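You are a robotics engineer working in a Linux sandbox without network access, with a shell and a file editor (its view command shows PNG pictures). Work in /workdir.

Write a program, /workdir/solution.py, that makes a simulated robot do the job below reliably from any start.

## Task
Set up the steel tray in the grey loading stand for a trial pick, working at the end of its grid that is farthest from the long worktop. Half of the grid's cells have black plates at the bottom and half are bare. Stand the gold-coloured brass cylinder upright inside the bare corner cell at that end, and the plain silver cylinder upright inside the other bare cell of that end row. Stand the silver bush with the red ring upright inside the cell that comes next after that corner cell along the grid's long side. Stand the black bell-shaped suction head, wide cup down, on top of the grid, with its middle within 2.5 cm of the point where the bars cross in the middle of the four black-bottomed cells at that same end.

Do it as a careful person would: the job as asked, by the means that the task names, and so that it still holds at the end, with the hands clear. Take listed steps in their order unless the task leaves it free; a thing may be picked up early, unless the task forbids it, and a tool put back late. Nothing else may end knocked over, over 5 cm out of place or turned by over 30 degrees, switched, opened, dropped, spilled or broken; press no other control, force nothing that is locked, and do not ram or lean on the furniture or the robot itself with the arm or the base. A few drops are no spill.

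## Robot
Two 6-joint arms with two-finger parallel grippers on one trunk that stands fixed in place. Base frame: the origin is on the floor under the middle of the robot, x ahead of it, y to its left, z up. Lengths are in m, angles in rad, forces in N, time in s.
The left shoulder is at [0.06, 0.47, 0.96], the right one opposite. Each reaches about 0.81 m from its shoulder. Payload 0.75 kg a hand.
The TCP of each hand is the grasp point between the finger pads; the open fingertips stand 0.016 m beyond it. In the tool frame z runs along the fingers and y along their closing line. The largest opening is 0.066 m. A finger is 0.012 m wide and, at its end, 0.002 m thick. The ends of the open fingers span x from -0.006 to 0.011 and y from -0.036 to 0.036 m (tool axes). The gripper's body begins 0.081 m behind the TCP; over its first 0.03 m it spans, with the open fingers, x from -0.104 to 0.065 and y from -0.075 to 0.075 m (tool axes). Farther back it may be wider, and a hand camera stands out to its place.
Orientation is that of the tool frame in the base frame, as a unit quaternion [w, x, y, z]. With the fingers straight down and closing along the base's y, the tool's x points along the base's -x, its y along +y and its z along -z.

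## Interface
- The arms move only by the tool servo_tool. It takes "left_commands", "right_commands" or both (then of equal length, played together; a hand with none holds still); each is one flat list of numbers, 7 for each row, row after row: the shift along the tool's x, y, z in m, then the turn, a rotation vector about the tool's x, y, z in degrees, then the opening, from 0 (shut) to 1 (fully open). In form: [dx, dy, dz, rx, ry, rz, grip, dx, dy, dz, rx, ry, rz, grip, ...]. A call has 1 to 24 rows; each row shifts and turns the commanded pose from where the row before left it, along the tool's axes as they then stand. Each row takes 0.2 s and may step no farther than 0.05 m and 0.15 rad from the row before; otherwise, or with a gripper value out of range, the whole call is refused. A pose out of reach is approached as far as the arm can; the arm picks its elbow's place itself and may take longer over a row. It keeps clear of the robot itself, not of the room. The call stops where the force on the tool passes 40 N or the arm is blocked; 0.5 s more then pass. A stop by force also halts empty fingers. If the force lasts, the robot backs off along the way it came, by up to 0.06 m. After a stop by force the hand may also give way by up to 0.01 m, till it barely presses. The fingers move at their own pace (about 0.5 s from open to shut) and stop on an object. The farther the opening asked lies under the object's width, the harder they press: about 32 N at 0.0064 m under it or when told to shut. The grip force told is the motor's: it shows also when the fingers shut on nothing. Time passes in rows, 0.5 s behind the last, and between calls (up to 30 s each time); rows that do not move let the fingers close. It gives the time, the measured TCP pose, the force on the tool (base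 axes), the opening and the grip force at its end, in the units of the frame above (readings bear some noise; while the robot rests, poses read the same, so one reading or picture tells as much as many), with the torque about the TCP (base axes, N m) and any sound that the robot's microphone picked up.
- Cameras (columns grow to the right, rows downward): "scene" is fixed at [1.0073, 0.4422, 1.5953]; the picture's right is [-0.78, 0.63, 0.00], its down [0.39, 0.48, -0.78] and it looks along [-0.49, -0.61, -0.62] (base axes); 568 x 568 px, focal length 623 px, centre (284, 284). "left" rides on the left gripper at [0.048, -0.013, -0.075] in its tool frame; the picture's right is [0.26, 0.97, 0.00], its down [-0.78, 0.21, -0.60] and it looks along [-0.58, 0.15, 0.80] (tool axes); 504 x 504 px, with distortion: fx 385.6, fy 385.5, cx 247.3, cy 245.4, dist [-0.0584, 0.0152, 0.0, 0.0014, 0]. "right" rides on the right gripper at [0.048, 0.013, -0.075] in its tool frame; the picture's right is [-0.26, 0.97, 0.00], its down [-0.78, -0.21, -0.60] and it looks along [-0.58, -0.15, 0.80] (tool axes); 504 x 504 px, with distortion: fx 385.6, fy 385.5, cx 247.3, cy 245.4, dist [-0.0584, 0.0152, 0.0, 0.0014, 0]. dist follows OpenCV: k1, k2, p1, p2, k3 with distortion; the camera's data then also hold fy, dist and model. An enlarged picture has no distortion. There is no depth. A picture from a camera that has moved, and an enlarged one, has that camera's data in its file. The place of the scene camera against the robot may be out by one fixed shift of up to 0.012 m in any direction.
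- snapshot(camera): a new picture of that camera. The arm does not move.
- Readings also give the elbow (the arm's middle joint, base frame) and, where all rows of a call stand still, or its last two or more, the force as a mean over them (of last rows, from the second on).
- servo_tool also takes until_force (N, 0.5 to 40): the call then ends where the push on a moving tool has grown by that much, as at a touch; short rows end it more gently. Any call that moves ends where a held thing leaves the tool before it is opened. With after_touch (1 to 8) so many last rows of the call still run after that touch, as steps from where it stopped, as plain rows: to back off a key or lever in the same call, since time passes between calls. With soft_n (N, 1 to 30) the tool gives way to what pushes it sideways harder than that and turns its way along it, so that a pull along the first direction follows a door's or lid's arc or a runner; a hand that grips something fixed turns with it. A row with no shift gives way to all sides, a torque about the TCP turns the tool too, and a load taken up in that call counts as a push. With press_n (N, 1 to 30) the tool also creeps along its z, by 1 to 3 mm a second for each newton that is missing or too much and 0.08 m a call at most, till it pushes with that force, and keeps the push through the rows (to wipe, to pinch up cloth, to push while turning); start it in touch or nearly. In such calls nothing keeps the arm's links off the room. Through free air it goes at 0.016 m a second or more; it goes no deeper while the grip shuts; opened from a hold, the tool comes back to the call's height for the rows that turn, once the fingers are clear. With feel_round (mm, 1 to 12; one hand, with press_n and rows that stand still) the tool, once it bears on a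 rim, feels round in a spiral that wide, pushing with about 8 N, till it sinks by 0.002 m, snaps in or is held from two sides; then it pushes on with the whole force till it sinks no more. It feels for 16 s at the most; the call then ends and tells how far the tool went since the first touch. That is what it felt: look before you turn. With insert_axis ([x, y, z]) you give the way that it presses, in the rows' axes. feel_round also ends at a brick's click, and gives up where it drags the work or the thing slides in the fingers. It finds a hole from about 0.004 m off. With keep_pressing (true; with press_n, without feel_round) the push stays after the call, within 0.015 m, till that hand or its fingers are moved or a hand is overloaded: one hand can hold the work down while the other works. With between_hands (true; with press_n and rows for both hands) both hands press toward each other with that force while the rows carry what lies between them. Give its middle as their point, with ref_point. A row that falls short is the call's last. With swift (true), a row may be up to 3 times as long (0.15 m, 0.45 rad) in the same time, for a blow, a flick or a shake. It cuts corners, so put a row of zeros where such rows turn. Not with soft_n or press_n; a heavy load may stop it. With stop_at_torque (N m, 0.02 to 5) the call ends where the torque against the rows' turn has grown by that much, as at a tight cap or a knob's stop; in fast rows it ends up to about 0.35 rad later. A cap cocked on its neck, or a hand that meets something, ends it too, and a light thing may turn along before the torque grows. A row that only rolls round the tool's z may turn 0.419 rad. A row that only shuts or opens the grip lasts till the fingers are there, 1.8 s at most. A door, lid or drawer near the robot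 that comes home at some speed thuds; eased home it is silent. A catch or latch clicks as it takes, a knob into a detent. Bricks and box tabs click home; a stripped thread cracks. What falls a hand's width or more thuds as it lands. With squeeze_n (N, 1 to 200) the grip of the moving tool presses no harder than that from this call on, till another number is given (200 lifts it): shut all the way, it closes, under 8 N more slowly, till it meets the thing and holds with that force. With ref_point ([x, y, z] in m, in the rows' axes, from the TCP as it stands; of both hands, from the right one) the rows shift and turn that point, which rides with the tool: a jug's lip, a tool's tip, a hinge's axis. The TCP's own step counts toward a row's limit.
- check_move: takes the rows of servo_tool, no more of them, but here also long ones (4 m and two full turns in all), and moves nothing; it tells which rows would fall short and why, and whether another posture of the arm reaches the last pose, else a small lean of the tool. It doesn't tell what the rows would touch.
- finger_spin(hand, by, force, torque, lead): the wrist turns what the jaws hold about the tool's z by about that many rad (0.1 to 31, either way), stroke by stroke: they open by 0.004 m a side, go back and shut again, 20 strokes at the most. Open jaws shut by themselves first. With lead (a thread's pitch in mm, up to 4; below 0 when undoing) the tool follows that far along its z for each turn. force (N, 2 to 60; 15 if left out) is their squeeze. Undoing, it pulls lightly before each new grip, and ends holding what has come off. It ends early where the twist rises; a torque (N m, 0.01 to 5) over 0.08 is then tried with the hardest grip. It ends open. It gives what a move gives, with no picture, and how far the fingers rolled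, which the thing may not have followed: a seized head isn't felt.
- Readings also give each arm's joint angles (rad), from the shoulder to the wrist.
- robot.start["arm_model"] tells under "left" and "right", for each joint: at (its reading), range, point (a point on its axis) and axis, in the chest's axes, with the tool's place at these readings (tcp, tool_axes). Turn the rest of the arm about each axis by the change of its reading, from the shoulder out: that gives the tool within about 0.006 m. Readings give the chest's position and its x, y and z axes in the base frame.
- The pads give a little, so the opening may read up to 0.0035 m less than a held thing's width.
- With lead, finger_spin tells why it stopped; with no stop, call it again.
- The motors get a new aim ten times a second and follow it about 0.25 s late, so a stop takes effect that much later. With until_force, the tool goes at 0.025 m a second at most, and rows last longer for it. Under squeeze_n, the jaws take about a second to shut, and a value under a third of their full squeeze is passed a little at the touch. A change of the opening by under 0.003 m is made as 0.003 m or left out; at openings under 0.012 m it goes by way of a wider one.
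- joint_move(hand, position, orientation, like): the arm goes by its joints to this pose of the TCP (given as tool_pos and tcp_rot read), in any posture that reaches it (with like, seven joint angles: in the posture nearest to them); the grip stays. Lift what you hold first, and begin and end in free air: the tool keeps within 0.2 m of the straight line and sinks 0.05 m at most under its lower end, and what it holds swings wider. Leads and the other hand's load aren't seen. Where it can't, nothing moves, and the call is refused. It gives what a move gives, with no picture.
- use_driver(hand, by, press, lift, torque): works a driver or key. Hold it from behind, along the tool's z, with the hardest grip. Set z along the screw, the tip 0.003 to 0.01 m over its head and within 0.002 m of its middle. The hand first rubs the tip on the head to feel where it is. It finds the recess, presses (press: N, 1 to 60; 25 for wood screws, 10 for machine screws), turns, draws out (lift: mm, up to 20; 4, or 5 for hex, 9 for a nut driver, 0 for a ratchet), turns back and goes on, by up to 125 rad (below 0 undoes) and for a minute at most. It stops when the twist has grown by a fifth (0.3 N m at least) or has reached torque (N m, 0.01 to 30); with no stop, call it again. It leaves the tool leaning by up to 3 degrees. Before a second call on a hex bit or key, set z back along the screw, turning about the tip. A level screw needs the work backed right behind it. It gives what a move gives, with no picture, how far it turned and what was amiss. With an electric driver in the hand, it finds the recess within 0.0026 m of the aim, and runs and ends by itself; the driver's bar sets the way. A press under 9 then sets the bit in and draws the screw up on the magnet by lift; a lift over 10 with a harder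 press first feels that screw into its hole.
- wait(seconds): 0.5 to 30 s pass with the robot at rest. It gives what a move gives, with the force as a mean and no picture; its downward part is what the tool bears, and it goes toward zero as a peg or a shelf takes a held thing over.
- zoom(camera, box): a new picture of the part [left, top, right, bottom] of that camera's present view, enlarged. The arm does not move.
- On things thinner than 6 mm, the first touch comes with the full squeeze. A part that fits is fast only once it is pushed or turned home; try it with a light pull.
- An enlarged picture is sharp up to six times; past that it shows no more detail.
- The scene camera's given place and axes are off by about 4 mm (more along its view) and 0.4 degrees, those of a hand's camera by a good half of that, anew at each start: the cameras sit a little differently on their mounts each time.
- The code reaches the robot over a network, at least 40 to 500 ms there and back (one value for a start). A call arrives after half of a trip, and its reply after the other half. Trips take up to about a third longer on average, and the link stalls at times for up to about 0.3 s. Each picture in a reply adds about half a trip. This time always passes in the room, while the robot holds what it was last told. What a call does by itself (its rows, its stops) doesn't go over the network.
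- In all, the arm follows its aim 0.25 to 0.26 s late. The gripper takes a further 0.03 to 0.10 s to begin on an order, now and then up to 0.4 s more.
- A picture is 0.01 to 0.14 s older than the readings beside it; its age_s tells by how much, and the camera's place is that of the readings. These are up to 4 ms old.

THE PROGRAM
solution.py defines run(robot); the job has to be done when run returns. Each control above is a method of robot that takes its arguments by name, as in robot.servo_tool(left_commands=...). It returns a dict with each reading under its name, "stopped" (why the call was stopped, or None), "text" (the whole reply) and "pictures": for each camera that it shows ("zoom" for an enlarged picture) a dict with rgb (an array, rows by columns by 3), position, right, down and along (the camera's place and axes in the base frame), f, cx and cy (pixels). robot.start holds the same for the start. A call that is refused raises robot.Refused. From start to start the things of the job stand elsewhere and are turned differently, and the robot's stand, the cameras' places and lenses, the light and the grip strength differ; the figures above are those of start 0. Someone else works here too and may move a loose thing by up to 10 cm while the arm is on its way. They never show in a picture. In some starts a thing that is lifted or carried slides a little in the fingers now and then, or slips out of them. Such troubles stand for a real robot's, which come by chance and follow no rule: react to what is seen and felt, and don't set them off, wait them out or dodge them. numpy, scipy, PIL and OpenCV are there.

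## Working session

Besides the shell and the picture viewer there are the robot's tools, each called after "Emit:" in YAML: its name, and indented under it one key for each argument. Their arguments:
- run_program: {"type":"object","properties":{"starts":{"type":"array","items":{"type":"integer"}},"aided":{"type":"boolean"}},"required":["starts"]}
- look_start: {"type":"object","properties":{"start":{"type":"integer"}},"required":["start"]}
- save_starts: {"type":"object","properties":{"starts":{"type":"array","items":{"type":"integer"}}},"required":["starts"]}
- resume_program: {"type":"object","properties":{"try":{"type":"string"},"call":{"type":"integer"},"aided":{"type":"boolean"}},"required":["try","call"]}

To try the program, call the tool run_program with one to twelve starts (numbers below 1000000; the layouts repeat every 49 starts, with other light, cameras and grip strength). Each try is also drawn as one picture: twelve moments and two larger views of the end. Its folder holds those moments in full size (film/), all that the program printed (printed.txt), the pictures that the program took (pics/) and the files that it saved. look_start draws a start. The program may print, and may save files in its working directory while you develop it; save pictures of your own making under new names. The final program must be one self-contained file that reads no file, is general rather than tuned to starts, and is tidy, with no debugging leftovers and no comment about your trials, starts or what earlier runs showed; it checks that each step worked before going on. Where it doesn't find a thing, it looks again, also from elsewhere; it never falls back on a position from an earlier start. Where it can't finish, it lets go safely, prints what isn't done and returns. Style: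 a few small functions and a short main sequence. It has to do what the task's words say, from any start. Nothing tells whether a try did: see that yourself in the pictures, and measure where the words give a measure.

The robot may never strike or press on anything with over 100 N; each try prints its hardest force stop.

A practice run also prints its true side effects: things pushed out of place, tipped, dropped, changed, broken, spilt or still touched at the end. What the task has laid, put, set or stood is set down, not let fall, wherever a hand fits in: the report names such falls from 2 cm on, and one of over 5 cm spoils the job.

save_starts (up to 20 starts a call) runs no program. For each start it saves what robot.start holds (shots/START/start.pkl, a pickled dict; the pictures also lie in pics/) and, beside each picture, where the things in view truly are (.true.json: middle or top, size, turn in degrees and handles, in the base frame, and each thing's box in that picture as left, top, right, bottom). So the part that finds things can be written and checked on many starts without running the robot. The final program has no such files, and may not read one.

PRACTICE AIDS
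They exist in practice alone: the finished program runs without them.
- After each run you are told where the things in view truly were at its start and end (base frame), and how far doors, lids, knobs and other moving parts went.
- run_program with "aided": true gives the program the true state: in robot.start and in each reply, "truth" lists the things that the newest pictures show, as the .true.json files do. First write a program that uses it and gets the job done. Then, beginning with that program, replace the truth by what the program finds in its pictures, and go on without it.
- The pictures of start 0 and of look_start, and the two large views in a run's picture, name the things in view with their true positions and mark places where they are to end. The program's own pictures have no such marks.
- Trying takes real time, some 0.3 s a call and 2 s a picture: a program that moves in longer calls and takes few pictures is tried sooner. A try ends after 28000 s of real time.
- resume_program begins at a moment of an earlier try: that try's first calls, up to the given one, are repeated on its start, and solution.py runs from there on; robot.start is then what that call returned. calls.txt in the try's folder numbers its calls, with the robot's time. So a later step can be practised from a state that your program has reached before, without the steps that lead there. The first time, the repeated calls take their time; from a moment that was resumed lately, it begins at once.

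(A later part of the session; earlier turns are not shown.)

View /workdir/view/a.png

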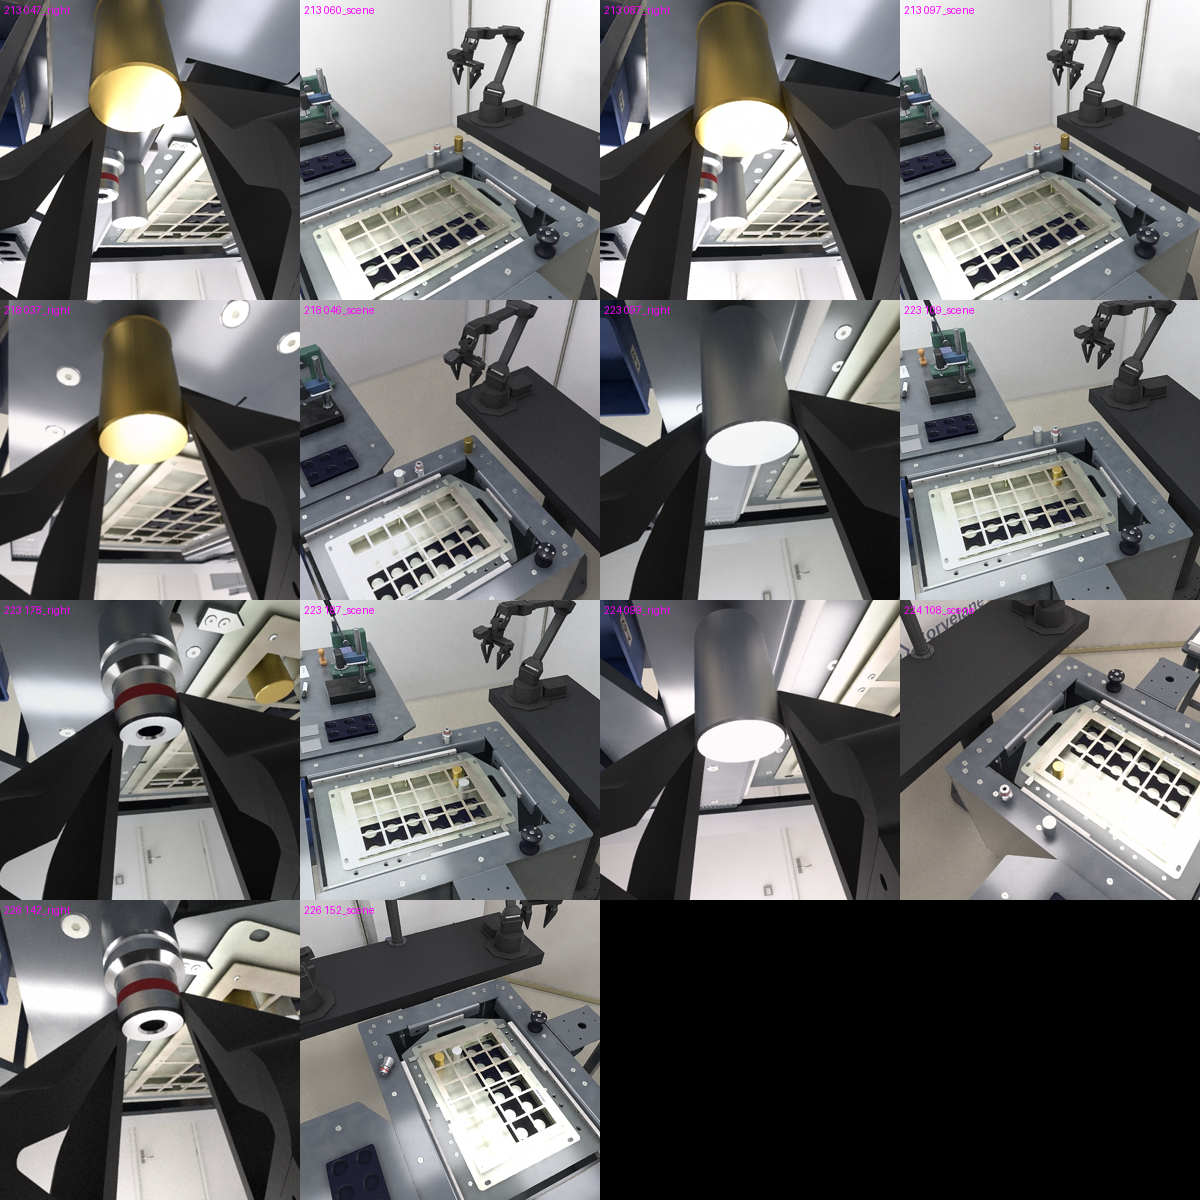

